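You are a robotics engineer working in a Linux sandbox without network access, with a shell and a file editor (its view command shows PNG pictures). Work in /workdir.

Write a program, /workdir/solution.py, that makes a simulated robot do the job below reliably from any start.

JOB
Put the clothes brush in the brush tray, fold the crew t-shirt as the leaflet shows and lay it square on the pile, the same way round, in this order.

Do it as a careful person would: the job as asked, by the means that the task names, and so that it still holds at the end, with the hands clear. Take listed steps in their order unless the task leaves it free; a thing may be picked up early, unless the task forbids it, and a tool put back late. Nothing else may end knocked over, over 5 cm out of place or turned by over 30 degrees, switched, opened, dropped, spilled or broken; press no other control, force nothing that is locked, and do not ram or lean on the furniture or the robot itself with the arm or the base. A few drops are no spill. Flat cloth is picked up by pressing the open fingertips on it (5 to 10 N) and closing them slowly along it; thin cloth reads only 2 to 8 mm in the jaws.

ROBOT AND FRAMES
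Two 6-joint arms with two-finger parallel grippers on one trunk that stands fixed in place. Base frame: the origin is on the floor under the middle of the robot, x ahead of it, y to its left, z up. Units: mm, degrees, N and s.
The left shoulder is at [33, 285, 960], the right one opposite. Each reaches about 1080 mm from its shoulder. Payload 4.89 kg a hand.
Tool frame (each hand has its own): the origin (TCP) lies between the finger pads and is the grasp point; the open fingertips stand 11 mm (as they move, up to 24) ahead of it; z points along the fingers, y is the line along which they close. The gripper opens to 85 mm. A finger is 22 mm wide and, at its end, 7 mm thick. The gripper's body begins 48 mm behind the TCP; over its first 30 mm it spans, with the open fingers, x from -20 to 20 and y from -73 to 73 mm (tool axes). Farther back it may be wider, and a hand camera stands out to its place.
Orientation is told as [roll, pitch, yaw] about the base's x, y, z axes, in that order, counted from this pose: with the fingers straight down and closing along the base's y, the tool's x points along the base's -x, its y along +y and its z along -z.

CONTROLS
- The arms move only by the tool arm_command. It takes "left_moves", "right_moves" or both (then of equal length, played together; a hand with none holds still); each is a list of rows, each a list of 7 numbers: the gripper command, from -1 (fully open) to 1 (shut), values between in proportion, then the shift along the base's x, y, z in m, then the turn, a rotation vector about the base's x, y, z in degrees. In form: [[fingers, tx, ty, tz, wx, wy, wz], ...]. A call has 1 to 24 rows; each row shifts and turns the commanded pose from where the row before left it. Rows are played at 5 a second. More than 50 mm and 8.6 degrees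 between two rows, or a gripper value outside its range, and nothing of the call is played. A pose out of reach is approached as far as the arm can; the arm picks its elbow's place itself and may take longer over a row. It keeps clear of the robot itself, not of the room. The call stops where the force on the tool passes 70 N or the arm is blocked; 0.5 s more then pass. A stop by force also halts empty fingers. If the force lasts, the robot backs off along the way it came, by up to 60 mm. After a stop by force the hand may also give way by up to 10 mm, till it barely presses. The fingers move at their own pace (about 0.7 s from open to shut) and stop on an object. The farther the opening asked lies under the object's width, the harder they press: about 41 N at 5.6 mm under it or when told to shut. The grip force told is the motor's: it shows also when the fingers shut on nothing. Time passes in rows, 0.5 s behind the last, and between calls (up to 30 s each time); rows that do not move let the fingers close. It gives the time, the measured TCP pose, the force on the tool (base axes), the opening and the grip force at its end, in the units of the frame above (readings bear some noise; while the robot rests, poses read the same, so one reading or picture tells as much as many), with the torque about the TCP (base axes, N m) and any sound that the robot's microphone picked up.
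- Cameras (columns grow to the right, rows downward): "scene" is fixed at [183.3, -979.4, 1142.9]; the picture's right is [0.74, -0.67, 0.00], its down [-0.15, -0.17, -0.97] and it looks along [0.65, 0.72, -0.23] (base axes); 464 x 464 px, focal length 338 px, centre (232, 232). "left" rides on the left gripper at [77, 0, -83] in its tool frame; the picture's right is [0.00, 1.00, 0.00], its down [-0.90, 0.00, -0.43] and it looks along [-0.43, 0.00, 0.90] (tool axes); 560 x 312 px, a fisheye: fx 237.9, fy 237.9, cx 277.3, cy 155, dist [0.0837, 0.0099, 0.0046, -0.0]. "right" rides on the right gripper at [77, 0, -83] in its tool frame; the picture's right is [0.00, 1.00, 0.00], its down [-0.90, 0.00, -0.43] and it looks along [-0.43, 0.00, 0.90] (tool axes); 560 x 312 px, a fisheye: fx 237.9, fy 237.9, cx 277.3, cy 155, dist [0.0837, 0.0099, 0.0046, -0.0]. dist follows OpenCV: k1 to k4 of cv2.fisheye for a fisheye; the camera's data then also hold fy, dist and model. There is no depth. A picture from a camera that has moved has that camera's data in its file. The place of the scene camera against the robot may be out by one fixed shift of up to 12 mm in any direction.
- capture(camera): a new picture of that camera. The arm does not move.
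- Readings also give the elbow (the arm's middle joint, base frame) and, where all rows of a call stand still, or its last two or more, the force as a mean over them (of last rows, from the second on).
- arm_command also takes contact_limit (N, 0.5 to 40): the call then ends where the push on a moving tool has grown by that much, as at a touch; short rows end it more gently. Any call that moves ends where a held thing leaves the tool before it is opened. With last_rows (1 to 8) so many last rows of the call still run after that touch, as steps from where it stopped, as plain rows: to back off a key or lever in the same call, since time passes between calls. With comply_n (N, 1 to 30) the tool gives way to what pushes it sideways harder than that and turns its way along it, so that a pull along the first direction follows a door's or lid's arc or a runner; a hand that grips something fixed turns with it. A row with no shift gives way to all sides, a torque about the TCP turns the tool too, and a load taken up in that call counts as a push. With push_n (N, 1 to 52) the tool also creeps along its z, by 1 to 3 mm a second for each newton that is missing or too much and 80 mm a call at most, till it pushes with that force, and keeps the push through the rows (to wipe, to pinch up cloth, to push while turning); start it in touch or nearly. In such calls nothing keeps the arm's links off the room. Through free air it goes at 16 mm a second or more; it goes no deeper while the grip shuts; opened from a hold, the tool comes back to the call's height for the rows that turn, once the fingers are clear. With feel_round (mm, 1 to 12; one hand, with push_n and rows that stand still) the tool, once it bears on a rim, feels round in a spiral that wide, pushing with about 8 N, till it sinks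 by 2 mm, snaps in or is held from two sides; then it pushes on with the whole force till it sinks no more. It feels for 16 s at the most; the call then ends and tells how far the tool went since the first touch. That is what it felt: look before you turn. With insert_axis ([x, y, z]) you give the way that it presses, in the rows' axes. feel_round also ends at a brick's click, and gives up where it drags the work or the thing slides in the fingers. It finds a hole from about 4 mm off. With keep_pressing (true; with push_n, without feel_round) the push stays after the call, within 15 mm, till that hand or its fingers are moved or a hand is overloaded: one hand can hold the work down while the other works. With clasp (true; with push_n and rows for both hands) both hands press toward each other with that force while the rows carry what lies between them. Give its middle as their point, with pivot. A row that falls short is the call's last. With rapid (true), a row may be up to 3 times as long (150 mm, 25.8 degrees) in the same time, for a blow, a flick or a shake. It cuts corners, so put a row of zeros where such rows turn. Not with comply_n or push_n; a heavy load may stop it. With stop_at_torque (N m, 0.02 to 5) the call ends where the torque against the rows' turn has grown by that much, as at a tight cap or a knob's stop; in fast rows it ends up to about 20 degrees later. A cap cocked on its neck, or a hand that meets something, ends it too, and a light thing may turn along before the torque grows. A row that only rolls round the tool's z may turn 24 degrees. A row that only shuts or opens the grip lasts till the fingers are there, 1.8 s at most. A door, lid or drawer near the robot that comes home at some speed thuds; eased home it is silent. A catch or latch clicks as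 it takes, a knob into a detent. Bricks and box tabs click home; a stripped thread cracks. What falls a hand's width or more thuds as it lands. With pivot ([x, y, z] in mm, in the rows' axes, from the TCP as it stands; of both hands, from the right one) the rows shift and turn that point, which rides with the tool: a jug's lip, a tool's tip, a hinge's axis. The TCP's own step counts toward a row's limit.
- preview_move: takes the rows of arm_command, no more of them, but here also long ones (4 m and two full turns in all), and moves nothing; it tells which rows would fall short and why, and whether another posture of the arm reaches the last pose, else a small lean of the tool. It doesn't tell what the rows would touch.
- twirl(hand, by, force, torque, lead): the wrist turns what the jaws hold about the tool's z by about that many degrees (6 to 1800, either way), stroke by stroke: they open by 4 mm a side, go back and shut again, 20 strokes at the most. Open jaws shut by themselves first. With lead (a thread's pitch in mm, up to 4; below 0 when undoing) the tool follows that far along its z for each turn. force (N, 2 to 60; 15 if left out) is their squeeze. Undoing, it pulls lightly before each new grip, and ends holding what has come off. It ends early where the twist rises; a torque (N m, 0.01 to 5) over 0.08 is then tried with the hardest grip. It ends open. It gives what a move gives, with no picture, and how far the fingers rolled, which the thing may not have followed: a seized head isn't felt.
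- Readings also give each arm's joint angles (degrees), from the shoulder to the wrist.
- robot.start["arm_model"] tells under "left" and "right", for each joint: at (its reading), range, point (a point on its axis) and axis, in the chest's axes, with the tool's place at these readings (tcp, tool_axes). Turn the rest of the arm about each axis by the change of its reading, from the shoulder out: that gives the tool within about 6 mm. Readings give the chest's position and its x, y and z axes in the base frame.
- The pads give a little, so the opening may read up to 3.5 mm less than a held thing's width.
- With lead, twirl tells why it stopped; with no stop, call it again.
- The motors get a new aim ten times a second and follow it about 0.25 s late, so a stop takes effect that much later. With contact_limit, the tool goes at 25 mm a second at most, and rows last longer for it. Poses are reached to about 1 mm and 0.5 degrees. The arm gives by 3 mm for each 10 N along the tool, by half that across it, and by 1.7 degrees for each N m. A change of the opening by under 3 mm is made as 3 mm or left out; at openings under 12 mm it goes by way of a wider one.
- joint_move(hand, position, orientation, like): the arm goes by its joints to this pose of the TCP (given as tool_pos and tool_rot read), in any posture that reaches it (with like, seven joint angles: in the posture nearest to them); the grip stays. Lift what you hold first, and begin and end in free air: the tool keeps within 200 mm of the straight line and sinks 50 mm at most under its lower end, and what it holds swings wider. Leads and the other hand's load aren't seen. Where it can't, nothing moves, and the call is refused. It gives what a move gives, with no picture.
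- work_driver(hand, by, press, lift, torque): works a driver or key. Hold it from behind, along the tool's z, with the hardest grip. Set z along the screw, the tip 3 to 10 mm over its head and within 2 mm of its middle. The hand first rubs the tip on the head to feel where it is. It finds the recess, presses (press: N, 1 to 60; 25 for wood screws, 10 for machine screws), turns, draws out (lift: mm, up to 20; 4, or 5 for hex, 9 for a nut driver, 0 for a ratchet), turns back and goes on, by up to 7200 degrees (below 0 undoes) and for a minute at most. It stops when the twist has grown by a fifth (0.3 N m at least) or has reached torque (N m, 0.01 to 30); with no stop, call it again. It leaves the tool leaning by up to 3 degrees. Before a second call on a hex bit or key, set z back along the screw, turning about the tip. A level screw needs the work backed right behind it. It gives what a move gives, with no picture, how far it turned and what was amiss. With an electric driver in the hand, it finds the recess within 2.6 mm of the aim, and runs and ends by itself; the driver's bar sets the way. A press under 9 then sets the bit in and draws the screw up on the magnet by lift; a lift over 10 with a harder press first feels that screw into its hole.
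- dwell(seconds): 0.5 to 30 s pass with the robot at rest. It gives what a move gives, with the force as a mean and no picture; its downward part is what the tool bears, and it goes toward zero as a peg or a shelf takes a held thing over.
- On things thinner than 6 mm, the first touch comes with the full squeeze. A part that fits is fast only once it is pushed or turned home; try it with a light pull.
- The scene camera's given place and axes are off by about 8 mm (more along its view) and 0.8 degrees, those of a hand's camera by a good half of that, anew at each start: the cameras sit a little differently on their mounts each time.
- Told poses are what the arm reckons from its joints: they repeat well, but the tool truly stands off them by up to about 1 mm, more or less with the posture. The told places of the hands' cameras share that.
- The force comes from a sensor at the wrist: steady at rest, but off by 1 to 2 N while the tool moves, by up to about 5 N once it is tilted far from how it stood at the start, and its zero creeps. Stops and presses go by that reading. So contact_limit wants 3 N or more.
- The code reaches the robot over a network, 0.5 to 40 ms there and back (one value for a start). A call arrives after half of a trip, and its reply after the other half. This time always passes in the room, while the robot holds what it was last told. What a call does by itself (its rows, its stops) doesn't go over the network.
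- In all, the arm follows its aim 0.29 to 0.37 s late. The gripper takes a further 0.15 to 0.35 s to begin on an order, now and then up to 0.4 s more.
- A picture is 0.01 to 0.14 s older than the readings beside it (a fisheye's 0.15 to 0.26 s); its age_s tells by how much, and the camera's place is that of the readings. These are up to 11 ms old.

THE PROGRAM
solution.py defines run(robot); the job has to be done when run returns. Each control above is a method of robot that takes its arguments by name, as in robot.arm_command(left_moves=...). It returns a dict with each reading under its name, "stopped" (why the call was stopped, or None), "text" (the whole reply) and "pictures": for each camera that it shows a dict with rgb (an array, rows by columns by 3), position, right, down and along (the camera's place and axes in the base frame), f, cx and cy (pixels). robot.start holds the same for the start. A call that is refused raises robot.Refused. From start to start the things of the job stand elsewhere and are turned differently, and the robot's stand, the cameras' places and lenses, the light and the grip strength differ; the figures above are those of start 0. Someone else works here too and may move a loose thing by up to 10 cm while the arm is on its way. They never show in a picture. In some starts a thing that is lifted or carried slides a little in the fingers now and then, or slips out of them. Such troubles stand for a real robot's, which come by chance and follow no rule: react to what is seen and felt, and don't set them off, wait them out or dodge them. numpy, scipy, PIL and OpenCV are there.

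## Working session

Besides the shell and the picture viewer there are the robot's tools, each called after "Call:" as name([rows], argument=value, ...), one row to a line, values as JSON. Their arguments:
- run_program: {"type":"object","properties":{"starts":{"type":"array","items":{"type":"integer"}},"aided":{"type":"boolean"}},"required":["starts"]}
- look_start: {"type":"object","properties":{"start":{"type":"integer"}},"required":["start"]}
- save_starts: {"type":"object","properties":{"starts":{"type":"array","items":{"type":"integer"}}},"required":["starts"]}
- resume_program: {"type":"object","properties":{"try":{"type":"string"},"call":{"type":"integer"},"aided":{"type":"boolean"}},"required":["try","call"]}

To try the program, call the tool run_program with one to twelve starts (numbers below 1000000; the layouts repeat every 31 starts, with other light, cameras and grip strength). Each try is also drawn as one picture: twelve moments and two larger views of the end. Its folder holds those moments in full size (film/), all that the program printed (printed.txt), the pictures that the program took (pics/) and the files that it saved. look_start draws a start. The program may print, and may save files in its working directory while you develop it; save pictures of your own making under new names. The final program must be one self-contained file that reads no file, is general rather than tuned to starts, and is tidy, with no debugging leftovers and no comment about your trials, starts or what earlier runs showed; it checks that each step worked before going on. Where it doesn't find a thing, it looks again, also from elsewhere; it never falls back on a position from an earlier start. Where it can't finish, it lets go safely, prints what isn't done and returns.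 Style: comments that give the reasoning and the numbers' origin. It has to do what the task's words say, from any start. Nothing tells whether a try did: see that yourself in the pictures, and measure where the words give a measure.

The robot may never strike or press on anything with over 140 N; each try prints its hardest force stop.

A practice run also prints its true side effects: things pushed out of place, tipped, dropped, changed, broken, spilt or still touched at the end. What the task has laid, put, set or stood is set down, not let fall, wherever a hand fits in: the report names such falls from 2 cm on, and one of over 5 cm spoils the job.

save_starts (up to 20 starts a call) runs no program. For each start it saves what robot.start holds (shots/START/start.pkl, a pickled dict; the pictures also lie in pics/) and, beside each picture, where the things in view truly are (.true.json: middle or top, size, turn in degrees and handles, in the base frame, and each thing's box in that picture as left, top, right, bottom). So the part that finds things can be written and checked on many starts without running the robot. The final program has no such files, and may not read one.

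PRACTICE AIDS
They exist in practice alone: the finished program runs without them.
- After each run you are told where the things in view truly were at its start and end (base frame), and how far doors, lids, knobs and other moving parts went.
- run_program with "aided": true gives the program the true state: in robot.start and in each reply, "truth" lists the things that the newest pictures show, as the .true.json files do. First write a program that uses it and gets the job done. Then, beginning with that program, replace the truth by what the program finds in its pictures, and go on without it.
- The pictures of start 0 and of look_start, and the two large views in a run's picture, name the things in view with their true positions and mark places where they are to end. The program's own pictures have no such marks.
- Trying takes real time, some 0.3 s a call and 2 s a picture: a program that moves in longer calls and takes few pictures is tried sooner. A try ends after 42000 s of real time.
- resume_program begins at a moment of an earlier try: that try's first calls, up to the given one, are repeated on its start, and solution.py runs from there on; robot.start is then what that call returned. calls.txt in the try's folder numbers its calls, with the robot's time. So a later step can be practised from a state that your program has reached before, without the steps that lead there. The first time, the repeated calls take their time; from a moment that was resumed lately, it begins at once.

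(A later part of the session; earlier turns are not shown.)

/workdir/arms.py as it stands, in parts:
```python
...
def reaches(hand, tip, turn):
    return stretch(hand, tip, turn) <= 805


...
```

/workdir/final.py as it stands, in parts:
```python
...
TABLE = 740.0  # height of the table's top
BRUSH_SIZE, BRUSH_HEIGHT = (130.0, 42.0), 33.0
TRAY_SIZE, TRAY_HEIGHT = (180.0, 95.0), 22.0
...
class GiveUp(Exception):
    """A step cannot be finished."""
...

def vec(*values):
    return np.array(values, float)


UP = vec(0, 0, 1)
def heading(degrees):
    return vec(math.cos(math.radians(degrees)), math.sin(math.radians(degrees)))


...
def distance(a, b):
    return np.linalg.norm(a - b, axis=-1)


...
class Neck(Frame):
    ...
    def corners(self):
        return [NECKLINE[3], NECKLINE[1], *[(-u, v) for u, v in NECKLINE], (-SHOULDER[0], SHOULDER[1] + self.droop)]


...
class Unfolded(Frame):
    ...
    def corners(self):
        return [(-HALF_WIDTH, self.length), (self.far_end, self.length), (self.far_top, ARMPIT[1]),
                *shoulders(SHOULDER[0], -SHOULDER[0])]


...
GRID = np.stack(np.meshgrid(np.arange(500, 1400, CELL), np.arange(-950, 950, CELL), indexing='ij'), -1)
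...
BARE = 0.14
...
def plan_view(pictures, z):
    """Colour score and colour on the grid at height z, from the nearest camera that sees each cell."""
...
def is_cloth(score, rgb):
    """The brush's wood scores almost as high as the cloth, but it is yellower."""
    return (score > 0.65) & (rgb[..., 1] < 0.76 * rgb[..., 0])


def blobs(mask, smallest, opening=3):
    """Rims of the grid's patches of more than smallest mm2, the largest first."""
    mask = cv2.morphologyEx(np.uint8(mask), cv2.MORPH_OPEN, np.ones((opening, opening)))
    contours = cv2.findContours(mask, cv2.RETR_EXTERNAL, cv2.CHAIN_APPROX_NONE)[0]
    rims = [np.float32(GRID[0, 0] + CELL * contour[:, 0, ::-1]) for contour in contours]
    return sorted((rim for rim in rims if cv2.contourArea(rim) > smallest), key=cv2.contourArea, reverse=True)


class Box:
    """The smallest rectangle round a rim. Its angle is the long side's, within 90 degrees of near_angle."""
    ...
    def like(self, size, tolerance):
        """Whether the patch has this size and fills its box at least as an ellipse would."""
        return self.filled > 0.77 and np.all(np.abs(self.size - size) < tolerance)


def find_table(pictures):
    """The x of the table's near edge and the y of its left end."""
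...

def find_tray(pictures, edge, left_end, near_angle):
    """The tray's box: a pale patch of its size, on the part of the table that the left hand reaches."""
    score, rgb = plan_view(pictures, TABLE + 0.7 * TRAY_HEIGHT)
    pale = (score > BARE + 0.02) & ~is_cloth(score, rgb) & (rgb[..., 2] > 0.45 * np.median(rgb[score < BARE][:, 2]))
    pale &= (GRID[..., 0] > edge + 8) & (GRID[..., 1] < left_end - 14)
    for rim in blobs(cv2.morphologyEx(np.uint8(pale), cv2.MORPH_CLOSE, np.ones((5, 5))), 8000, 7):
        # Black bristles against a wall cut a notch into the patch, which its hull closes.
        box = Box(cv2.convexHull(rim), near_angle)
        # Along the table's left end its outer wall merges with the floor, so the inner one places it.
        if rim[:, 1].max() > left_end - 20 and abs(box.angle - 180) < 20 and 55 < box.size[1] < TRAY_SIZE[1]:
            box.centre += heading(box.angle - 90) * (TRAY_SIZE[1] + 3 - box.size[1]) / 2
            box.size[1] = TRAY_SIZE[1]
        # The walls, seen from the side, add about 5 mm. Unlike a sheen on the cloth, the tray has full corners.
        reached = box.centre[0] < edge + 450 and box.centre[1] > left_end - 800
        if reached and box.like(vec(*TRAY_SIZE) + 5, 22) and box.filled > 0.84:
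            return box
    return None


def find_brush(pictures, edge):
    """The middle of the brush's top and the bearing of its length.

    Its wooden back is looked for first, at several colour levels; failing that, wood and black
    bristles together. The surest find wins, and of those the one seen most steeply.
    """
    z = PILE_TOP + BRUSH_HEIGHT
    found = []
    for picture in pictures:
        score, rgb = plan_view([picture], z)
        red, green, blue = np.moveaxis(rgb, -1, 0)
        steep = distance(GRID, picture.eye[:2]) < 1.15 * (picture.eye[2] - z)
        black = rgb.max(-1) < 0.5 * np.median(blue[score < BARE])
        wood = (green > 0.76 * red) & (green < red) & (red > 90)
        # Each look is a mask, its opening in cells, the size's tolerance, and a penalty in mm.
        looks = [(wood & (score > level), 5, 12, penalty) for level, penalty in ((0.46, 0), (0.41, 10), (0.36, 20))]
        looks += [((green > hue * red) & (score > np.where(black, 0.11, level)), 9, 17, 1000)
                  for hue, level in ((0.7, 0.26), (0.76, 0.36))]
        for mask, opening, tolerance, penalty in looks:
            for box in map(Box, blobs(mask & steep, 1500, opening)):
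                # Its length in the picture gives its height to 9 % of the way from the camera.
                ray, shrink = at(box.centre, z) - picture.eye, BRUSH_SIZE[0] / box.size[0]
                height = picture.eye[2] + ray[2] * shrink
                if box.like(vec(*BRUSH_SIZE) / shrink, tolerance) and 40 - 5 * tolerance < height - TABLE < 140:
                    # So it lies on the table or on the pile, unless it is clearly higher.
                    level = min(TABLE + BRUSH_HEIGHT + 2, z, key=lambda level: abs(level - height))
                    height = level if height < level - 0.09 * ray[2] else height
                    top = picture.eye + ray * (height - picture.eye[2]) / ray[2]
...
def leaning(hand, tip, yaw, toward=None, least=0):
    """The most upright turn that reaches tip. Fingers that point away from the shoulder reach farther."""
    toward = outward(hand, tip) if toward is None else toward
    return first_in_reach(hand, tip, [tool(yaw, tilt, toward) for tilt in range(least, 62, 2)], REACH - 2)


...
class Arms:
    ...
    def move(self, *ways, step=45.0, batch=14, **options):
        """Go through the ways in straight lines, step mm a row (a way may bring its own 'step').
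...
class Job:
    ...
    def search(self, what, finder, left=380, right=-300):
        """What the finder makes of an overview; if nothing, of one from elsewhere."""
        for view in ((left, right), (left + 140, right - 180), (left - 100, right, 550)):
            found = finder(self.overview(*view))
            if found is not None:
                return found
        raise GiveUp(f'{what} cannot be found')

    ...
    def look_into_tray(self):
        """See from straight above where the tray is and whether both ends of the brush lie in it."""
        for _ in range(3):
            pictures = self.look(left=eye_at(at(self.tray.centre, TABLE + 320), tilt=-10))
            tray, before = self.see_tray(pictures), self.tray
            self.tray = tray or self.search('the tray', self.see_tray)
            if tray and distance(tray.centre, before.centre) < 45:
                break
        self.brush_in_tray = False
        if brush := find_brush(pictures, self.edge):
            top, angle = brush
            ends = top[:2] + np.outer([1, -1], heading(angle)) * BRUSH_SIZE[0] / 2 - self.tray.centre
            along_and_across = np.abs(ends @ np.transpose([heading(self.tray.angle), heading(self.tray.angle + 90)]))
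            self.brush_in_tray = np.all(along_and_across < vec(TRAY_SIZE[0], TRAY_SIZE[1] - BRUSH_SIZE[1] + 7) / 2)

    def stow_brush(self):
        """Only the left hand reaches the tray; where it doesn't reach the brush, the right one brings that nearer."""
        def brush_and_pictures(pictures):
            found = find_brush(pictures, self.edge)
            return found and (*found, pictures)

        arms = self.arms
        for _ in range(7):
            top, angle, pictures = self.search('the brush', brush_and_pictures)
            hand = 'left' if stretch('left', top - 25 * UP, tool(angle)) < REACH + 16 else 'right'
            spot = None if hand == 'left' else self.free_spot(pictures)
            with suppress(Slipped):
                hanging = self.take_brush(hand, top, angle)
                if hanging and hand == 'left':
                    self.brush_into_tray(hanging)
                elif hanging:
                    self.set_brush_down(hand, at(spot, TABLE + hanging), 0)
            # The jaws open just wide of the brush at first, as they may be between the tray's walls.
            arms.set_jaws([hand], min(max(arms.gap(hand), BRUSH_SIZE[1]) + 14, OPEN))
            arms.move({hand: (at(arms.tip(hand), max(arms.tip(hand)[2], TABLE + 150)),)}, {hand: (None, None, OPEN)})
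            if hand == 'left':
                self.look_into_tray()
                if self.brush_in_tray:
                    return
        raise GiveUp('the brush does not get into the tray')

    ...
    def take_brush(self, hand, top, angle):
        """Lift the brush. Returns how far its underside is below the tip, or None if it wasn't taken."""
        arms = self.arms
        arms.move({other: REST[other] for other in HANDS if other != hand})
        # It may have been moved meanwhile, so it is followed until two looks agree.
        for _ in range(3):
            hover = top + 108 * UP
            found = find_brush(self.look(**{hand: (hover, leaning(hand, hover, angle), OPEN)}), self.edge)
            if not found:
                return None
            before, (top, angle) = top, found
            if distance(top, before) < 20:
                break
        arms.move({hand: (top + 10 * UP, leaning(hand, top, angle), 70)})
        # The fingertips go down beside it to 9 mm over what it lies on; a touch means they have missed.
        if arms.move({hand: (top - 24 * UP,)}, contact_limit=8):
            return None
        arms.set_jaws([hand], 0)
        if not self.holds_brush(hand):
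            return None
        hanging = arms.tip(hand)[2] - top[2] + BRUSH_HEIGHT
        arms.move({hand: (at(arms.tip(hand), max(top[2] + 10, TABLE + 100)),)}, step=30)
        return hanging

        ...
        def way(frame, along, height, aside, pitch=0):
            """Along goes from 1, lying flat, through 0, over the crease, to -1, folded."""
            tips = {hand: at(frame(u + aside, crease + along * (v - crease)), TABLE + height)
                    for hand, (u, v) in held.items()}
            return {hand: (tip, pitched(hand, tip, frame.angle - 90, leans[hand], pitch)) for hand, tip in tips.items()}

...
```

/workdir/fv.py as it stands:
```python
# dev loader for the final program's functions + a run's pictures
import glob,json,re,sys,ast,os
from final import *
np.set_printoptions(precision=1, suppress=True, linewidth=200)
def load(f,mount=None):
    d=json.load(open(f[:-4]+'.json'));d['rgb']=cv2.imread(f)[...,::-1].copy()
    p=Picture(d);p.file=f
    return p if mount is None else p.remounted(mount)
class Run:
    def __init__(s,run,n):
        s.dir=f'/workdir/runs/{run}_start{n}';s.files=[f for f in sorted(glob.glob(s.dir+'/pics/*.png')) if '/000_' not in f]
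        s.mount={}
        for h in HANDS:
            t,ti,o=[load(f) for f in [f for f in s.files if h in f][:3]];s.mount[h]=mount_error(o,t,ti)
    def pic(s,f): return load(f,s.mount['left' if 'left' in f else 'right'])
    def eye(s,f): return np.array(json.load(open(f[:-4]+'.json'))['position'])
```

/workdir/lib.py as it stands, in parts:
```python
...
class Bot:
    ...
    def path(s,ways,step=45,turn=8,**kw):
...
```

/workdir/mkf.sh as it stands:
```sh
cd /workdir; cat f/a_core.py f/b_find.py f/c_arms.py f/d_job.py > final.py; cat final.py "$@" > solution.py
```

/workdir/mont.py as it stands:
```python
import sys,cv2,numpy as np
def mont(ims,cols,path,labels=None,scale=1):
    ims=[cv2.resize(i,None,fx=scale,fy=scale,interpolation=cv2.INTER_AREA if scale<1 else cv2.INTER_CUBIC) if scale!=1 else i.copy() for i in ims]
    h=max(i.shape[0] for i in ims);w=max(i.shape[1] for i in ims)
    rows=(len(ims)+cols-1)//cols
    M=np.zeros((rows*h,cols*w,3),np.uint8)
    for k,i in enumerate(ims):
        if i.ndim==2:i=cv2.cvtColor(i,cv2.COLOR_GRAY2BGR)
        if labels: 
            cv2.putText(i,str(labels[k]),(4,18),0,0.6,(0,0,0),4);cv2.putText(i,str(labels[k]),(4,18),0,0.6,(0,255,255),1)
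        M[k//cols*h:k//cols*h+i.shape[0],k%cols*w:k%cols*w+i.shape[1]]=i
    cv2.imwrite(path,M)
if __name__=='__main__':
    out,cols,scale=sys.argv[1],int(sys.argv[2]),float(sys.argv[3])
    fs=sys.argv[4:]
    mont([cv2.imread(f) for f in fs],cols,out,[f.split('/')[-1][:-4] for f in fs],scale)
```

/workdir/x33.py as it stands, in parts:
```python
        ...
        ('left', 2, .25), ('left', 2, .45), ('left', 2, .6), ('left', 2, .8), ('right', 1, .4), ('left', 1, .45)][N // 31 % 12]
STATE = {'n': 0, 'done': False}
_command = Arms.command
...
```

View /workdir/v/a.png

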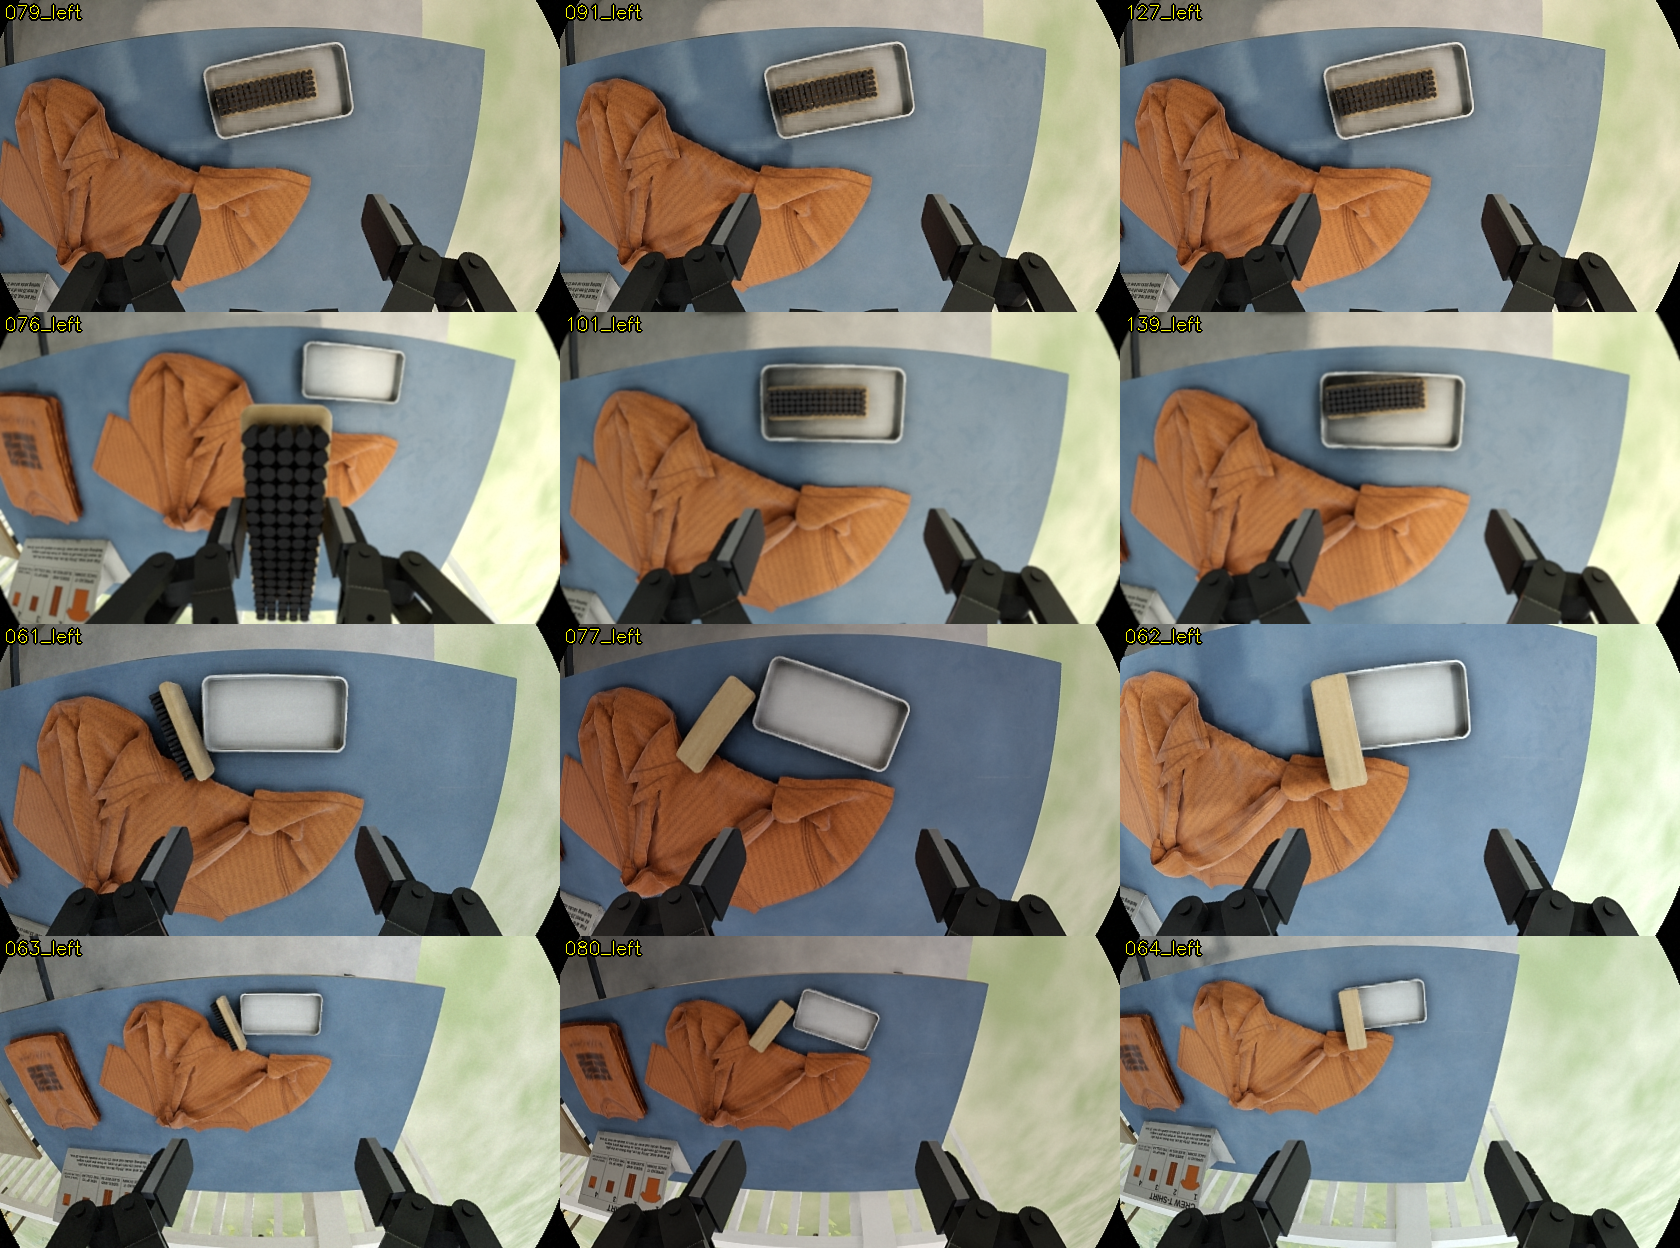

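```bash
cd /workdir && sh mkf.sh && grep -l find_tray *.py | tr '\n' ' '; ls -t *.py | head -20 | tr '\n' ' '; cat seq.py; ls runs/033_start4132; ls runs/033_start4132/pics | head -12
```

```text
eq.py final.py final_027.py final_030.py find.py job.py job_012.py job_016.py job_019.py job_021.py job_022.py job_026.py job_only.py sol_026.py sol_029.py solution.py solution_022.py t1.py t3.py t_find.py ttray.py ttray2.py solution.py final.py x33.py eq.py own.py hm.py x32.py wid.py mk.py x31.py slant.py ttray.py ttray2.py sc.py hem.py st4.py seq.py t15.py final_030.py m31.py from fv import *
for run in sys.argv[1:]:
  for d in sorted(glob.glob(f'runs/{run}_start*')):
    fs=[f for f in sorted(glob.glob(d+'/pics/*.png')) if '/000_' not in f and 'scene' not in f]
    e=[(('L' if 'left' in f else 'R'),np.array(json.load(open(f[:-4]+'.json'))['position'])) for f in fs]
    print(d[5:],len(e),' '.join(f'{h}{p[2]:.0f}' for h,p in e[10:] if not 1280<p[2]<1300))
calls.txt
film
film.png
log.txt
pics
printed.txt
solution.py
000_left.json
000_left.png
000_right.json
000_right.png
000_scene.json
000_scene.png
002_left.json
002_left.png
003_right.json
003_right.png
006_left.json
006_left.png
```

```bash
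cd /workdir && cat ttray.py ttray2.py; python3 seq.py 026 027 028 029 030 031 032 2>&1 | cut -c1-110 | awk '{n=0;m=0; for(i=3;i<=NF;i++){ if($i ~ /^R10[0-9][0-9]$/) n++; if($i ~ /^L10[0-9][0-9]$/) m++}; print $1, $3,$4,$5,$6,$7,$8,$9,$10}' | head -90
```

```text
from fv import *
import final_030 as old
from multiprocessing import Pool
def one(d):
    run,s=d[5:].split('_start');R=Run(run,s);fs=[f for f in R.files if 'scene' not in f]
    edge,le=find_table([R.pic(f) for f in fs[4:6]]);out=[];n=0
    for f in fs[4:]:
        if R.eye(f)[2]<1000: continue
        P=R.pic(f)
        for ang in (90,180):
            a,b=old.find_tray([P],edge,le,ang),find_tray([P],edge,le,ang);n+=b is not None
            if (a is None)!=(b is None) or a and distance(a.centre,b.centre)>.5:
                out.append(f'{d[5:]} {os.path.basename(f)} {ang} eye {R.eye(f).round()} old {a and a.centre} new {b and (b.centre,b.size,round(b.angle),round(b.filled,2))}')
    return n,out
if __name__=='__main__':
    with Pool(2) as p: res=p.map(one,sorted(glob.glob('runs/030_*')+glob.glob('runs/027_*')))
    print(sum(n for n,_ in res))
    for _,o in res:
        for l in o:
            if ' 90 eye' in l: print(l)
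from fv import *
cases=[('027',2035,'024_right'),('030',3010,'024_right'),('030',3010,'041_right'),('030',3015,'024_right'),('030',3020,'024_right'),('030',3015,'058_left'),('030',3015,'064_left'),('030',3015,'065_right'),('030',3024,'158_left'),('027',2021,'144_left'),('030',3020,'149_left')]
ims=[]
for run,s,n in cases:
    R=Run(run,s);edge,le=find_table([R.pic(f) for f in [f for f in R.files if 'scene' not in f][4:6]]);P=R.pic(f'{R.dir}/pics/{n}.png')
    t=find_tray([P],edge,le,90)
    score, rgb = plan_view([P], TABLE + 0.7 * TRAY_HEIGHT)
    pale = (score > BARE + 0.02) & ~is_cloth(score, rgb) & (rgb[..., 2] > 0.45 * np.median(rgb[score < BARE][:, 2]))
    pale &= (GRID[..., 0] > edge + 8) & (GRID[..., 1] < le - 14)
    m=cv2.morphologyEx(np.uint8(pale), cv2.MORPH_CLOSE, np.ones((5, 5)))
    for rim in blobs(m,8000,7):
        if distance(Box(rim).centre,t.centre)<15:
            print(s,n,'area',cv2.contourArea(rim),'own/hull %.2f'%(cv2.contourArea(rim)/cv2.contourArea(cv2.convexHull(rim))),'hull fill %.2f'%t.filled)
    i,j=np.int32((t.centre-GRID[0,0])/2);sl=np.s_[i-55:i+55,j-60:j+60]
    ims.append(np.vstack([np.uint8(np.clip(np.nan_to_num(rgb[sl][...,::-1]),0,255)),np.dstack([m[sl]*255]*3)]))
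cv2.imwrite('v/a.png',np.hstack([cv2.resize(i,(120,220)) for i in ims]))
026_start1209 R1026 L989 L1046 L1060 L1060 R1230 L1081 R1081
026_start1244        
026_start1272 R1026 L988 L1046 L1060 L1060 R1230 L1080 R1071
026_start1312 R1027 L984 L1046 L1060 L1060 R1230 L1080 R1056
026_start1348 R1026 L988 L1046 L1061 L1060 R1229 L1081 R1064
026_start1366 R1026 L988 L1046 L1060 L1059 R1229 L1079 R1056
026_start1418 R1026 L986 L1046 L1060 L1056 R1230 L1081 R1037
026_start1444 R1027 L989 L1047 L1060 L1060 R1230 L1080 R1080
026_start1479 R1026 L981 L1045 L1061 L1060 R1230 L1080 R1078
026_start1500 R1026 R1026 L981 L1044 L1058 L1058 R1231 L1078
026_start1543 R1027 L988 L1045 L1060 L1060 R1229 L1079 R1064
026_start1558 R1021 L989 L1046 L1060 L1059 R1224 L1079 R1050
027_start2018 R1026 L988 L1045 L1061 L1060 R1230 L1081 R1071
027_start2020 R1026 L979 L1043 L1058 L1057 R1229 L1078 R1070
027_start2021 R1027 R1027 L981 L1046 L1060 L1059 R1229 L1079
027_start2022 R1026 L988 L1045 L1060 L1060 R1229 L1080 R1081
027_start2024 R1027 L982 L1046 L1060 L1060 R1229 L1080 R1077
027_start2026 R1027 R1026 L988 L1045 L1060 L1060 R1229 L1080
027_start2028 R1026 L981 L1047 L1060 L1060 R1229 L1080 R1048
027_start2032 R1026 L989 L1046 L1061 L1060 R1228 L1080 R1064
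027_start2035 R1026 L982 L1046 L1060 L1060 R1229 L1080 R1078
027_start2040 R1026 L982 L1046 L1060 L1059 R1229 L1080 R1081
027_start2042 R1027 L985 L1045 L1060 L1060 R1228 L1080 R1048
027_start2043 R1026 L983 L1046 L1060 L1060 R1228 L1081 R1077
028_start2232 R1027 L989 L1045 L1060 L1060 R1230 L1081 R1081
028_start2267 R1027 L982 L1046 L1060 L1060 R1229 L1080 R1077
028_start2295 R1026 L988 L1046 L1060 L1059 R1229 L1080 R1071
028_start2331 R1027 L979 L1045 L1060 L1059 R1228 L1080 R1048
028_start2358 R1027 L988 L1046 L1059 L1059 R1229 L1078 R1054
028_start2400 R1026 L983 L1044 L1060 L1059 R1229 L1079 R1047
028_start2433 R1027 L988 L1045 L1060 L1060 R1229 L1080 R1064
028_start2456 R1026 L988 L1045 L1060 L1060 R1230 L1080 R1081
028_start2507 R1025 L984 L1045 L1061 L1060 R1228 L1080 R1046
028_start2534 R1027 L989 L1046 L1060 L1056 R1230 L1081 R1038
028_start2552 R1027 L982 L1060 R989 R989 R990 L988 L1045
028_start2582 R1027 L982 L1060 L979 L1046 L1060 L1060 R1229
029_start2604 R1026 L989 L1046 L1060 L1060 R1228 L1081 R1080
029_start2639 R1026 L982 L1046 L1060 L1060 R1230 L1080 R1078
029_start2667 R1026 L989 L1046 L1060 L1060 R1229 L1081 R1073
029_start2703 R1027 L982 L1046 L1060 L1059 R1229 L1079 R1048
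029_start2730 R1026 L989 L1046 L1060 L1059 R1229 L1079 R1056
029_start2772 R1026 R1026 L985 L1046 L1061 L1060 R1229 L1081
029_start2805 R1027 L989 L1046 L1061 L1061 R1228 L1080 R1065
029_start2828 R1026 L990 L1046 L1060 L1059 R1229 L1080 R1080
029_start2879 R1026 L983 L1045 L1060 L1060 R1229 L1080 R1047
029_start2906 R1027 L987 L1047 L1061 L1056 R1229 L1080 R1036
029_start2924 R1026 L984 L1046 L1061 L1060 R1230 L1080 R1056
029_start2954 R1026 L981 L1046 L1061 L1061 R1229 L1081 R1077
030_start3010 R1027 R1027 L987 L1044 L1060 L1060 R1229 L1081
030_start3015 R1025 L989 L1047 L1061    
030_start3017 R1027 L983 L1045 L1060 L1060 R1229 L1080 R1057
030_start3019 R1026 L984 L1047 L1060 L1059 R1228 L1080 R1071
030_start3020 R1027 L983 L1045 L1060 L1060 R1228 L1080 R1048
030_start3024 R1026 L989 L1046 L1060 L1059 R1229 L1080 R1064
030_start3025 R1026 L988 L1045 L1061 L1060 R1230 L1080 R1080
030_start3026 R1026 L981 L1046 L1061 L1060 R1229 L1080 R1078
030_start3029 R1026 L982 L1046 L1059 L1059 R1229 L1080 R1078
030_start3030 R1025 L990 L1047 L1061 L1056 R1228 L1080 R1040
030_start3032 R1026 R1027 L982 L1046 L1060 L1060 R1229 L1079
030_start3034 R1026 R1027 L986 L1045 L1060 L1059 R1229 L1080
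031_start3015 R1026 L989 L1046 L1060 L1059 R1230 L1080 R1056
031_start3102 R1026 L989 L1046 L1060 L1060 R1230 L1080 R1056
031_start3106 R1026 L980 L1047 L1060 L1059 R1228 L1079 R1044
031_start3109 R1027 R1027 L983 L1048 L1061 L1060 R1229 L1080
031_start3110 R1027 L984 L1046 L1060 L1060 R1229 L1080 R1056
031_start3113 R1026 L982 L1044 L1061 L1060 R1229 L1080 R1044
031_start3123 R1026 L987 L1046 L1060 L1056 R1230 L1081 R1036
031_start3125 R1026 R1027 L983 L1048 L1147 L1177 L1061 L1060
031_start3127 R1026 L986 L1045 L1060 L1059 R1228 L1080 R1048
031_start3137 R1027 L978 L1045 L1060 L1060 R1229 L1080 R1048
031_start3144 R1027 L980 L1045 L1060 L1060 R1228 L1078 R1048
031_start3158 R1027 L985 L1045 L1060 L1061 R1229 L1080 R1047
032_start3230 R1026 L981 L1046 L1060 L1059 R1229 L1079 R1048
032_start3261 R1027 L979 L1047 L1060 L1059 R1229 L1080 R1046
032_start3299 R1027 L983 L1045 L1060 L1060 R1228 L1080 R1046
032_start3330 R1026 R1027 L981 L1046 L1060 L1059 R1228 L1080
032_start3375 R1027 L985 L1044 L1059 L1059 R1228 L1080 R1048
032_start3406 R1026 L985 L1045 L1059 L1060 R1229 L1079 R1046
032_start3433 R1027 L987 L1047 L1061 L1056 R1229 L1080 R1038
032_start3464 R1026 L982 L1047 L1060 L1058 R1229 L1080 R1041
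032_start3482 R1026 L984 L1046 L1061 L1060 R1229 L1080 R1054
032_start3513 R1026 L983 L1046 L1060 L1060 R1230 L1081 R1056
032_start3555 R1024 L989 L1046 L1060 L1060 R1226 L1080 R1053
032_start3586 R1026 L989 L1046 L1060 L1059 R1230 L1080 R1056
```

```bash
cd /workdir && cat > t33.py <<'E'
from fv import *
from mont import mont
cases=[(4132,'079',(684,375),(687,358)),(4132,'091',(684,375),(687,358)),(4132,'086',(684,375),(687,358)),(4132,'081',(684,375),(687,358)),(4218,'086',(677,456),None),(4218,'101',(677,456),None),(4218,'118',(677,456),None),(4218,'139',(686,456),(670,436)),(4218,'141',(686,456),(670,436)),(4291,'061',(735,392),(757,273)),(4319,'077',(755,383),(764,234)),(4358,'062',(727,351),(749,289)),(4391,None,0,0)][:-1]
ims=[];labs=[]
for s,n,tt,bb in cases:
    R=Run('033',s);edge,le=find_table([R.pic(f) for f in [f for f in R.files if 'scene' not in f][4:6]]);P=R.pic(f'{R.dir}/pics/{n}_left.png')
    t=find_tray([P],edge,le,90);b=find_brush([P],edge)
    print(s,n,'tray',t and (t.centre,t.size,round(t.angle),round(t.filled,2)),tt,'brush',b,bb)
    score, rgb = plan_view([P], TABLE + 0.7 * TRAY_HEIGHT)
    pale = (score > BARE + 0.02) & ~is_cloth(score, rgb) & (rgb[..., 2] > 0.45 * np.median(rgb[score < BARE][:, 2]))
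    pale &= (GRID[..., 0] > edge + 8) & (GRID[..., 1] < le - 14)
    i,j=np.int32((np.array(tt)-GRID[0,0])/2);sl=np.s_[i-55:i+65,j-100:j+60]
    sc=cv2.applyColorMap(np.uint8(np.clip(np.nan_to_num(score[sl])*255,0,255)),cv2.COLORMAP_TURBO)
    ims.append(np.vstack([np.uint8(np.clip(np.nan_to_num(rgb[sl][...,::-1]),0,255)),sc,np.dstack([np.uint8(pale[sl])*255]*3)]));labs.append(f'{s} {n}')
mont(ims,6,'v/a.png',labs,1.6)
E
python3 t33.py
```

```text
4132 079 tray (array([683.3, 374.7]), array([184.8,  99.7]), 101, 0.98) (684, 375) brush None (687, 358)
4132 091 tray (array([683.1, 374.6]), array([185.7,  99.5]), 101, 0.98) (684, 375) brush None (687, 358)
4132 086 tray (array([684.3, 372.4]), array([187.4, 100.2]), 101, 0.98) (684, 375) brush None (687, 358)
4132 081 tray (array([682.5, 374.2]), array([184.5, 100.1]), 101, 0.98) (684, 375) brush (array([680.6, 356.7, 775. ]), -81.46923446655273) (687, 358)
4218 086 tray (array([676., 466.]), array([166.,  98.]), 90, 0.97) (677, 456) brush (array([675.6, 430.9, 775. ]), -87.39743781089783) None
4218 101 tray (array([676., 467.]), array([164.,  98.]), 90, 0.98) (677, 456) brush (array([672.7, 430.9, 775. ]), -90.0) None
4218 118 tray (array([675., 467.]), array([164., 100.]), 90, 0.97) (677, 456) brush (array([673.8, 436.6, 775. ]), -90.0) None
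4218 139 tray None (686, 456) brush (array([669.5, 440.9, 775. ]), -90.0) (670, 436)
4218 141 tray None (686, 456) brush (array([662.6, 431.8, 775. ]), -87.39743781089783) (670, 436)
4291 061 tray None (735, 392) brush (array([755.7, 282. , 775. ]), 19.746837615966797) (757, 273)
4319 077 tray None (755, 383) brush (array([766.8, 235.7, 775. ]), -42.70939254760742) (764, 234)
4358 062 tray None (727, 351) brush (array([761.5, 286.4, 775. ]), 11.070201873779297) (749, 289)
```

View /workdir/v/a.png

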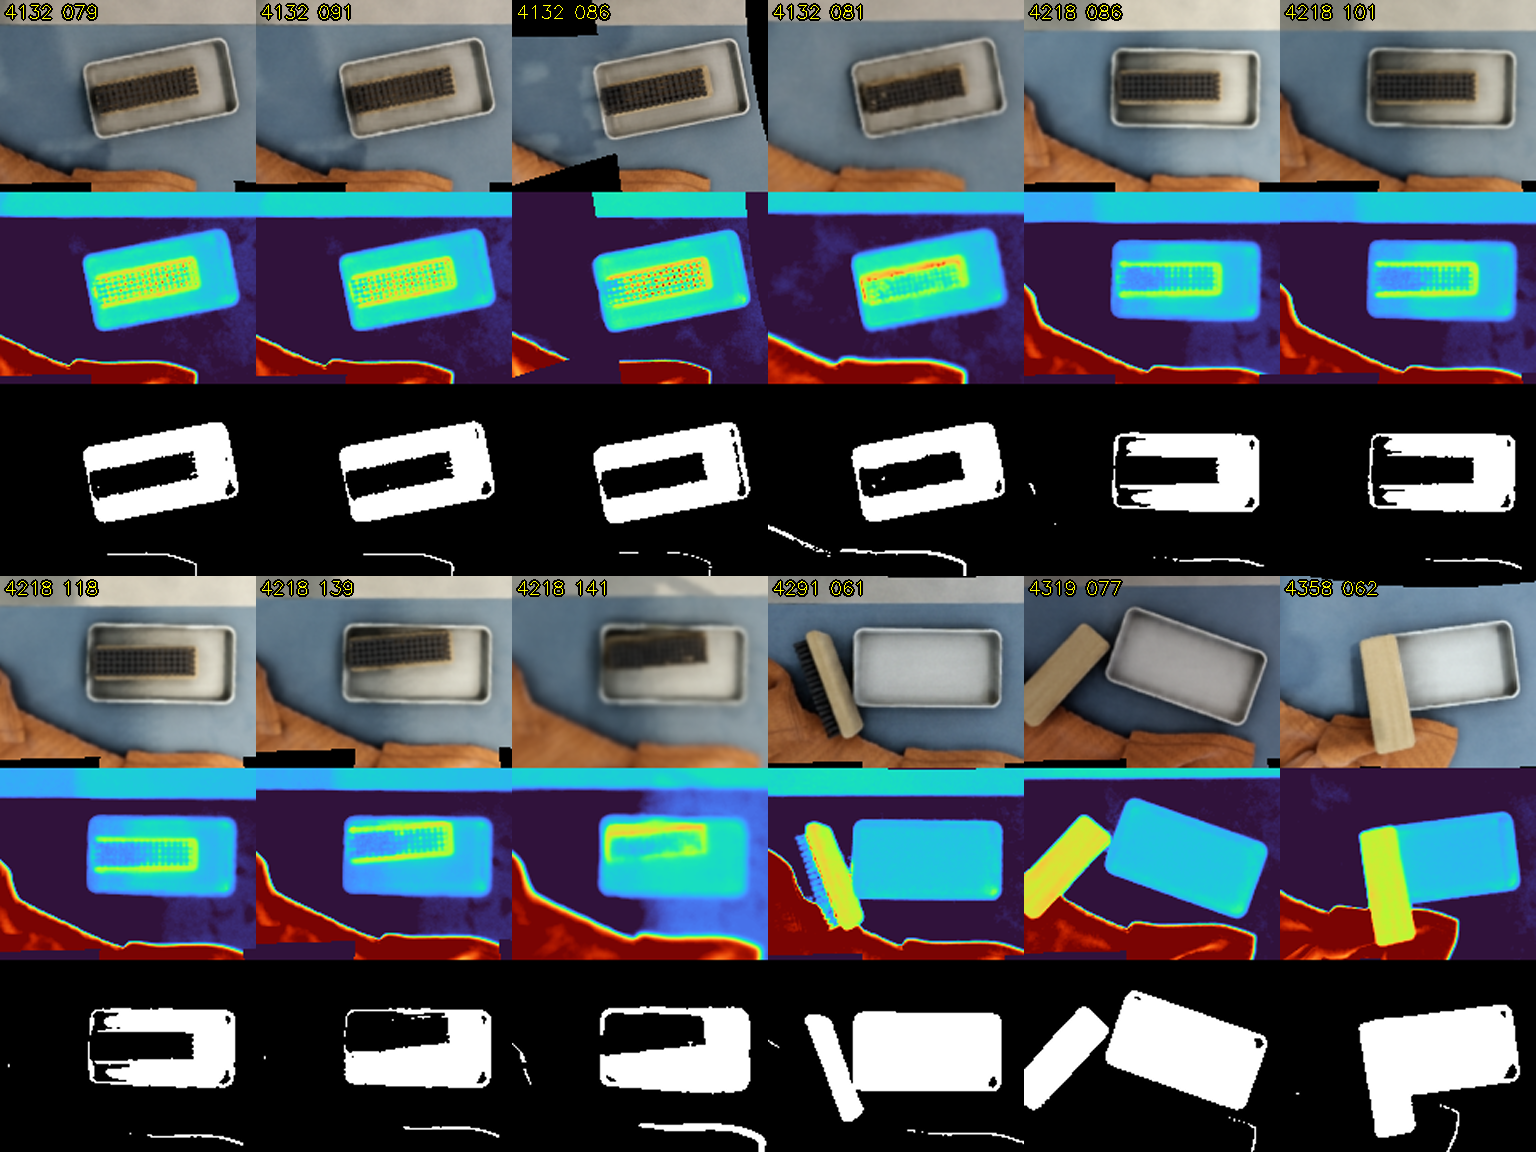

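```bash
cd /workdir && cp final.py final_033.py && python3 - <<'E'
p='f/b_find.py';s=open(p).read()
def rep(a,b):
    global s
    assert s.count(a)==1,(a,s.count(a));s=s.replace(a,b)
a=s.index("def find_tray");b=s.index("def find_brush")
s=s[:a]+'''def find_tray(pictures, edge, left_end, near_angle):
    """The tray's box: the pale patch most like it, on the part of the table that the left hand reaches."""
    score, rgb = plan_view(pictures, TABLE + 0.7 * TRAY_HEIGHT)
    pale = (score > BARE + 0.02) & ~is_cloth(score, rgb) & (GRID[..., 0] > edge + 8) & (GRID[..., 1] < left_end - 14)
    # Deep shade beside the tray can have its colour, so the patch is taken without its dark parts too.
    lit = np.uint8(pale & (rgb[..., 2] > 0.45 * np.median(rgb[score < BARE][:, 2])))
    # The walls, seen from the side, add about 5 mm.
    size, found = vec(*TRAY_SIZE) + 5, []
    for rim in blobs(cv2.morphologyEx(lit, cv2.MORPH_CLOSE, np.ones((5, 5))), 8000, 7) + blobs(pale, 8000, 7):
        # Black bristles against a wall cut a notch into the patch, which its hull closes.
        box = Box(cv2.convexHull(rim), near_angle)
        # Along the table's left end its outer wall merges with the floor, so the inner one places it.
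        if rim[:, 1].max() > left_end - 20 and abs(box.angle - 180) < 20 and 55 < box.size[1] < TRAY_SIZE[1]:
            box.centre += heading(box.angle - 90) * (TRAY_SIZE[1] + 3 - box.size[1]) / 2
            box.size[1] = TRAY_SIZE[1]
        # Unlike a sheen on the cloth, the tray has full corners.
        reached = box.centre[0] < edge + 450 and box.centre[1] > left_end - 800
        if reached and box.like(size, 22) and box.filled > 0.84:
            found.append(box)
    return min(found, key=lambda box: distance(box.size, size), default=None)


'''+s[b:]
rep("""    Its wooden back is looked for first, at several colour levels; failing that, wood and black
    bristles together. The surest find wins, and of those the one seen most steeply.""",
"""    Its wooden back is looked for first, at several colour levels. A brush that has rolled over shows
    wood and black bristles together, or the bristles alone. The surest find wins, and of those
    the one seen most steeply.""")
rep("""                  for hue, level in ((0.7, 0.26), (0.76, 0.36))]
""","""                  for hue, level in ((0.7, 0.26), (0.76, 0.36))]
        looks += [((cv2.blur(np.float32(black), (5, 5)) > 0.3) & (score > 0.11), 9, 17, 2000)]
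""")
open(p,'w').write(s)
E
sh mkf.sh; awk 'length>120' final.py; python3 t33.py
```

```text
4132 079 tray (array([683.3, 374.5]), array([185.2,  99.7]), 101, 0.98) (684, 375) brush (array([687.6, 350.8, 775. ]), -79.21570205688477) (687, 358)
4132 091 tray (array([683.1, 374.6]), array([185.7,  99.5]), 101, 0.98) (684, 375) brush (array([686.9, 351.3, 775. ]), -78.23171043395996) (687, 358)
4132 086 tray (array([684.3, 372.4]), array([187.4, 100.2]), 101, 0.98) (684, 375) brush (array([686.6, 355.8, 775. ]), -78.69006729125977) (687, 358)
4132 081 tray (array([682.5, 374.1]), array([184.6, 100.1]), 101, 0.97) (684, 375) brush (array([680.6, 356.7, 775. ]), -81.46923446655273) (687, 358)
4218 086 tray (array([676., 457.]), array([184.,  98.]), 90, 0.98) (677, 456) brush (array([675.6, 430.9, 775. ]), -87.39743781089783) None
4218 101 tray (array([676., 458.]), array([182.,  98.]), 90, 0.98) (677, 456) brush (array([672.7, 430.9, 775. ]), -90.0) None
4218 118 tray (array([675., 457.]), array([184., 100.]), 90, 0.97) (677, 456) brush (array([673.8, 436.6, 775. ]), -90.0) None
4218 139 tray (array([686., 458.]), array([182.,  98.]), 90, 0.98) (686, 456) brush (array([669.5, 440.9, 775. ]), -90.0) (670, 436)
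4218 141 tray (array([687., 459.]), array([188., 108.]), 90, 0.96) (686, 456) brush (array([662.6, 431.8, 775. ]), -87.39743781089783) (670, 436)
4291 061 tray None (735, 392) brush (array([755.7, 282. , 775. ]), 19.746837615966797) (757, 273)
4319 077 tray None (755, 383) brush (array([766.8, 235.7, 775. ]), -42.70939254760742) (764, 234)
4358 062 tray None (727, 351) brush (array([761.5, 286.4, 775. ]), 11.070201873779297) (749, 289)
```

```bash
cd /workdir && python3 - <<'E'
def edit(p,pairs):
    s=open(p).read()
    for a,b in pairs:
        assert s.count(a)==1,(a,s.count(a));s=s.replace(a,b)
    open(p,'w').write(s)
edit('f/a_core.py',[('''def vec(*values):''','''class Unseen(GiveUp):
    """A thing is in none of the pictures."""


def vec(*values):''')])
edit('f/d_job.py',[
("""raise GiveUp(f'{what} cannot be found')""","""raise Unseen(f'{what} cannot be found')"""),
("""both ends of the brush lie in it.\"\"\"
""","""both ends of the brush lie in it.\"\"\"
        self.brush_in_tray = False
"""),
("""                break
        self.brush_in_tray = False
""","""                break
"""),
("""            self.brush_in_tray = np.all(along_and_across < vec(TRAY_SIZE[0], TRAY_SIZE[1] - BRUSH_SIZE[1] + 7) / 2)
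""","""            # The ends are seen to about 6 mm.
            self.brush_in_tray = np.all(along_and_across < vec(TRAY_SIZE[0], TRAY_SIZE[1] - BRUSH_SIZE[1]) / 2 + 6)
"""),
("""                self.look_into_tray()
                if self.brush_in_tray:
                    return
""","""                # A brush that has fallen against the tray can hide its outline until it is taken up again.
                with suppress(Unseen):
                    self.look_into_tray()
                if self.brush_in_tray:
                    return
"""),
("""        arms.move({hand: (top + 10 * UP, leaning(hand, top, angle), 70)})
""","""        # The fingers keep 14 mm off its sides, or 7 mm where the tray's walls may be in their way.
        gap = BRUSH_SIZE[1] + (28 if distance(top[:2], self.tray.centre) > TRAY_SIZE[0] else 14)
        arms.move({hand: (top + 10 * UP, leaning(hand, top, angle), gap)})
"""),
])
E
sh mkf.sh; awk 'length>120' final.py
cat > t34.py <<'E'
from fv import *
import final_033 as old
from multiprocessing import Pool
def one(d):
    run,s=d[5:].split('_start');R=Run(run,s);fs=[f for f in R.files if 'scene' not in f]
    edge,le=find_table([R.pic(f) for f in fs[4:6]]);out=[];n=0
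    for f in fs[4:]:
        if R.eye(f)[2]<960: continue
        P=R.pic(f)
        if 'left' in f:
          for ang in (90,180):
            a,b=old.find_tray([P],edge,le,ang),find_tray([P],edge,le,ang);n+=b is not None
            if (a is None)!=(b is None) or a and distance(a.centre,b.centre)>1.5:
                out.append(f'T {d[5:]} {os.path.basename(f)} {ang} eye {R.eye(f).round()} old {a and (a.centre,a.size)} new {b and (b.centre,b.size,round(b.angle),round(b.filled,2))}')
        a,b=old.find_brush([P],edge),find_brush([P],edge)
        if (a is None)!=(b is None) or a and distance(a[0],b[0])>.5:
            out.append(f'B {d[5:]} {os.path.basename(f)} eye {R.eye(f).round()} old {a} new {b}')
    return n,out
if __name__=='__main__':
    with Pool(2) as p: res=p.map(one,sorted(sum((glob.glob(f'runs/{r}_*') for r in sys.argv[1:]),[])))
    print(sum(n for n,_ in res))
    for _,o in res:
        for l in o:
            if ' 180 eye' not in l or ' old (' in l and 'eye' in l and 0: print(l.replace('array',''))
    open('t34.txt','w').write('\n'.join(l for _,o in res for l in o))
E
time timeout 560 python3 t34.py 030 031 033 2>&1 | cut -c1-220 | tail -60
```

```text
1116
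T 030_start3017 009_left.png 90 eye [ 599.  382. 1290.] old (([760.5, 381.6]), ([184.3, 116.2])) new (([754.2, 383.9]), ([184.5, 103.3]), 70, 0.95)
T 030_start3017 012_left.png 90 eye [ 599.  382. 1290.] old (([760.1, 381.5]), ([184.6, 116.2])) new (([753.8, 383.8]), ([184.6, 102.9]), 69, 0.95)
T 030_start3017 016_left.png 90 eye [ 599.  382. 1290.] old (([760.5, 381.5]), ([184.3, 116.2])) new (([754.5, 383.6]), ([184.3, 103.6]), 70, 0.95)
T 030_start3017 019_left.png 90 eye [ 599.  382. 1290.] old (([760. , 381.5]), ([184.2, 116.1])) new (([754. , 383.8]), ([184.2, 103.2]), 70, 0.95)
T 030_start3017 037_left.png 90 eye [ 598.  382. 1290.] old (([760.7, 381.5]), ([184.4, 115.9])) new (([753.9, 383.8]), ([184.6, 104.1]), 69, 0.94)
T 030_start3017 051_left.png 90 eye [ 723.  183. 1045.] old (([758., 386.]), ([198.1, 120.8])) new (([751.8, 388.1]), ([197.6, 106.9]), 70, 0.95)
T 030_start3020 159_left.png 90 eye [ 597.  546. 1289.] old None new (([762., 745.]), ([186.,  80.]), 0, 0.98)
B 030_start3020 174_left.png eye [ 806.   85. 1097.] old None new (([ 900.1, -124.2,  867.2]), 1.3971810340881348)
T 030_start3024 012_left.png 90 eye [ 602.  380. 1290.] old (([731. , 457.8]), ([186.8, 113.7])) new (([726.6, 458. ]), ([186.8, 104.8]), 88, 0.96)
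T 030_start3024 016_left.png 90 eye [ 602.  380. 1290.] old (([730. , 457.8]), ([186.6, 111.9])) new (([726.5, 457.9]), ([186.6, 104.9]), 88, 0.96)
T 030_start3024 019_left.png 90 eye [ 602.  380. 1290.] old (([730., 458.]), ([186.6, 111.9])) new (([726.6, 458.1]), ([186.6, 105. ]), 88, 0.96)
B 030_start3024 173_left.png eye [ 764.  120. 1106.] old None new (([ 860.3, -220.3,  775. ]), 0.0)
B 030_start3030 174_left.png eye [ 804.   89. 1097.] old None new (([1088.5,   45.4,  775. ]), -1.9749298095703125)
B 031_start3015 193_left.png eye [ 763.  121. 1082.] old None new (([911.4,  90.1, 775. ]), -2.8624038696289062)
B 031_start3106 083_right.png eye [ 842.   -5. 1044.] old None new (([ 935.5, -215.4,  775. ]), 10.007980346679688)
B 031_start3113 083_right.png eye [ 844.   -5. 1044.] old None new (([ 961.5, -210. ,  775. ]), 0.0)
B 031_start3113 187_left.png eye [ 817.   84. 1076.] old None new (([ 919., -179.,  812.]), 0.0)
B 031_start3123 171_left.png eye [ 814.   87. 1076.] old None new (([ 912.2, -143.1,  812. ]), 2.726310968399048)
T 031_start3125 069_left.png 90 eye [ 607.   -7. 1147.] old None new (([682.3, 238.3]), ([197.7, 121. ]), 95, 0.96)
T 031_start3137 135_left.png 90 eye [ 597.  484. 1291.] old None new (([762., 740.]), ([186.,  86.]), 0, 0.98)
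B 033_start4132 079_left.png eye [ 682.  374. 1060.] old None new (([687.6, 350.8, 775. ]), -79.21570205688477)
B 033_start4132 086_left.png eye [669. 432. 989.] old None new (([686.6, 355.8, 775. ]), -78.69006729125977)
B 033_start4132 091_left.png eye [ 683.  375. 1060.] old None new (([686.9, 351.3, 775. ]), -78.23171043395996)
B 033_start4132 099_left.png eye [666. 432. 988.] old None new (([686.3, 356.5, 775. ]), -79.50852298736572)
B 033_start4132 103_left.png eye [ 682.  374. 1060.] old None new (([687.1, 352.8, 775. ]), -79.87532901763916)
B 033_start4132 111_left.png eye [663. 432. 989.] old None new (([686.8, 356.6, 775. ]), -80.13419342041016)
B 033_start4132 115_left.png eye [ 682.  376. 1060.] old None new (([687.7, 351.7, 775. ]), -78.9964599609375)
B 033_start4132 122_left.png eye [664. 432. 989.] old None new (([686.2, 355.6, 775. ]), -79.99201965332031)
B 033_start4132 127_left.png eye [ 682.  374. 1060.] old None new (([687.3, 350.7, 775. ]), -79.2868766784668)
T 033_start4218 076_left.png 90 eye [ 658.  326. 1176.] old None new (([678., 459.]), ([188., 106.]), 90, 0.97)
T 033_start4218 086_left.png 90 eye [ 675.  457. 1060.] old (([676., 466.]), ([166.,  98.])) new (([676., 457.]), ([184.,  98.]), 90, 0.98)
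T 033_start4218 101_left.png 90 eye [ 675.  466. 1059.] old (([676., 467.]), ([164.,  98.])) new (([676., 458.]), ([182.,  98.]), 90, 0.98)
T 033_start4218 103_left.png 90 eye [ 599.  379. 1289.] old (([678., 468.]), ([170., 106.])) new (([678., 459.]), ([188., 106.]), 90, 0.97)
B 033_start4218 103_left.png eye [ 599.  379. 1289.] old None new (([672.3, 426.7, 775. ]), -90.0)
T 033_start4218 106_left.png 90 eye [ 598.  520. 1290.] old (([674.3, 458.6]), ([178.2,  99. ])) new (([674.3, 457.1]), ([181.2,  99. ]), 89, 0.96)
T 033_start4218 118_left.png 90 eye [ 676.  467. 1060.] old (([675., 467.]), ([164., 100.])) new (([675., 457.]), ([184., 100.]), 90, 0.97)
B 033_start4218 121_left.png eye [ 600.  380. 1290.] old None new (([673.3, 423.4, 775. ]), -90.0)
T 033_start4218 139_left.png 90 eye [ 674.  468. 1060.] old None new (([686., 458.]), ([182.,  98.]), 90, 0.98)
T 033_start4218 141_left.png 90 eye [ 599.  380. 1290.] old None new (([687., 459.]), ([188., 108.]), 90, 0.96)
T 033_start4218 145_left.png 90 eye [ 598.  520. 1290.] old None new (([686., 457.]), ([180.,  98.]), 90, 0.98)
B 033_start4444 073_left.png eye [ 643.  286. 1046.] old None new (([890.4, 211.1, 775. ]), 0.0)
real	5m24.777s
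user	8m49.339s
sys	1m22.198s
```

```bash
cd /workdir && python3 - <<'E'
s=open('x33.py').read()
s=s.replace("STATE = {","""if N >= 4464:
    PLAN = [('left', 1, .7), ('left', 1, .8), ('left', 1, 1), ('left', 2, .35), ('left', 2, .5), ('left', 2, .6), ('left', 2, .7)][N // 31 - 144]
STATE = {""")
open('x33.py','w').write(s)
E
sh mkf.sh x33.py; python3 -c "
L=[3,15,7,21,4,17,12]
print([ (144+i)*31+l for i,l in enumerate(L)])"
```

```text
[4467, 4510, 4533, 4578, 4592, 4636, 4662]
```

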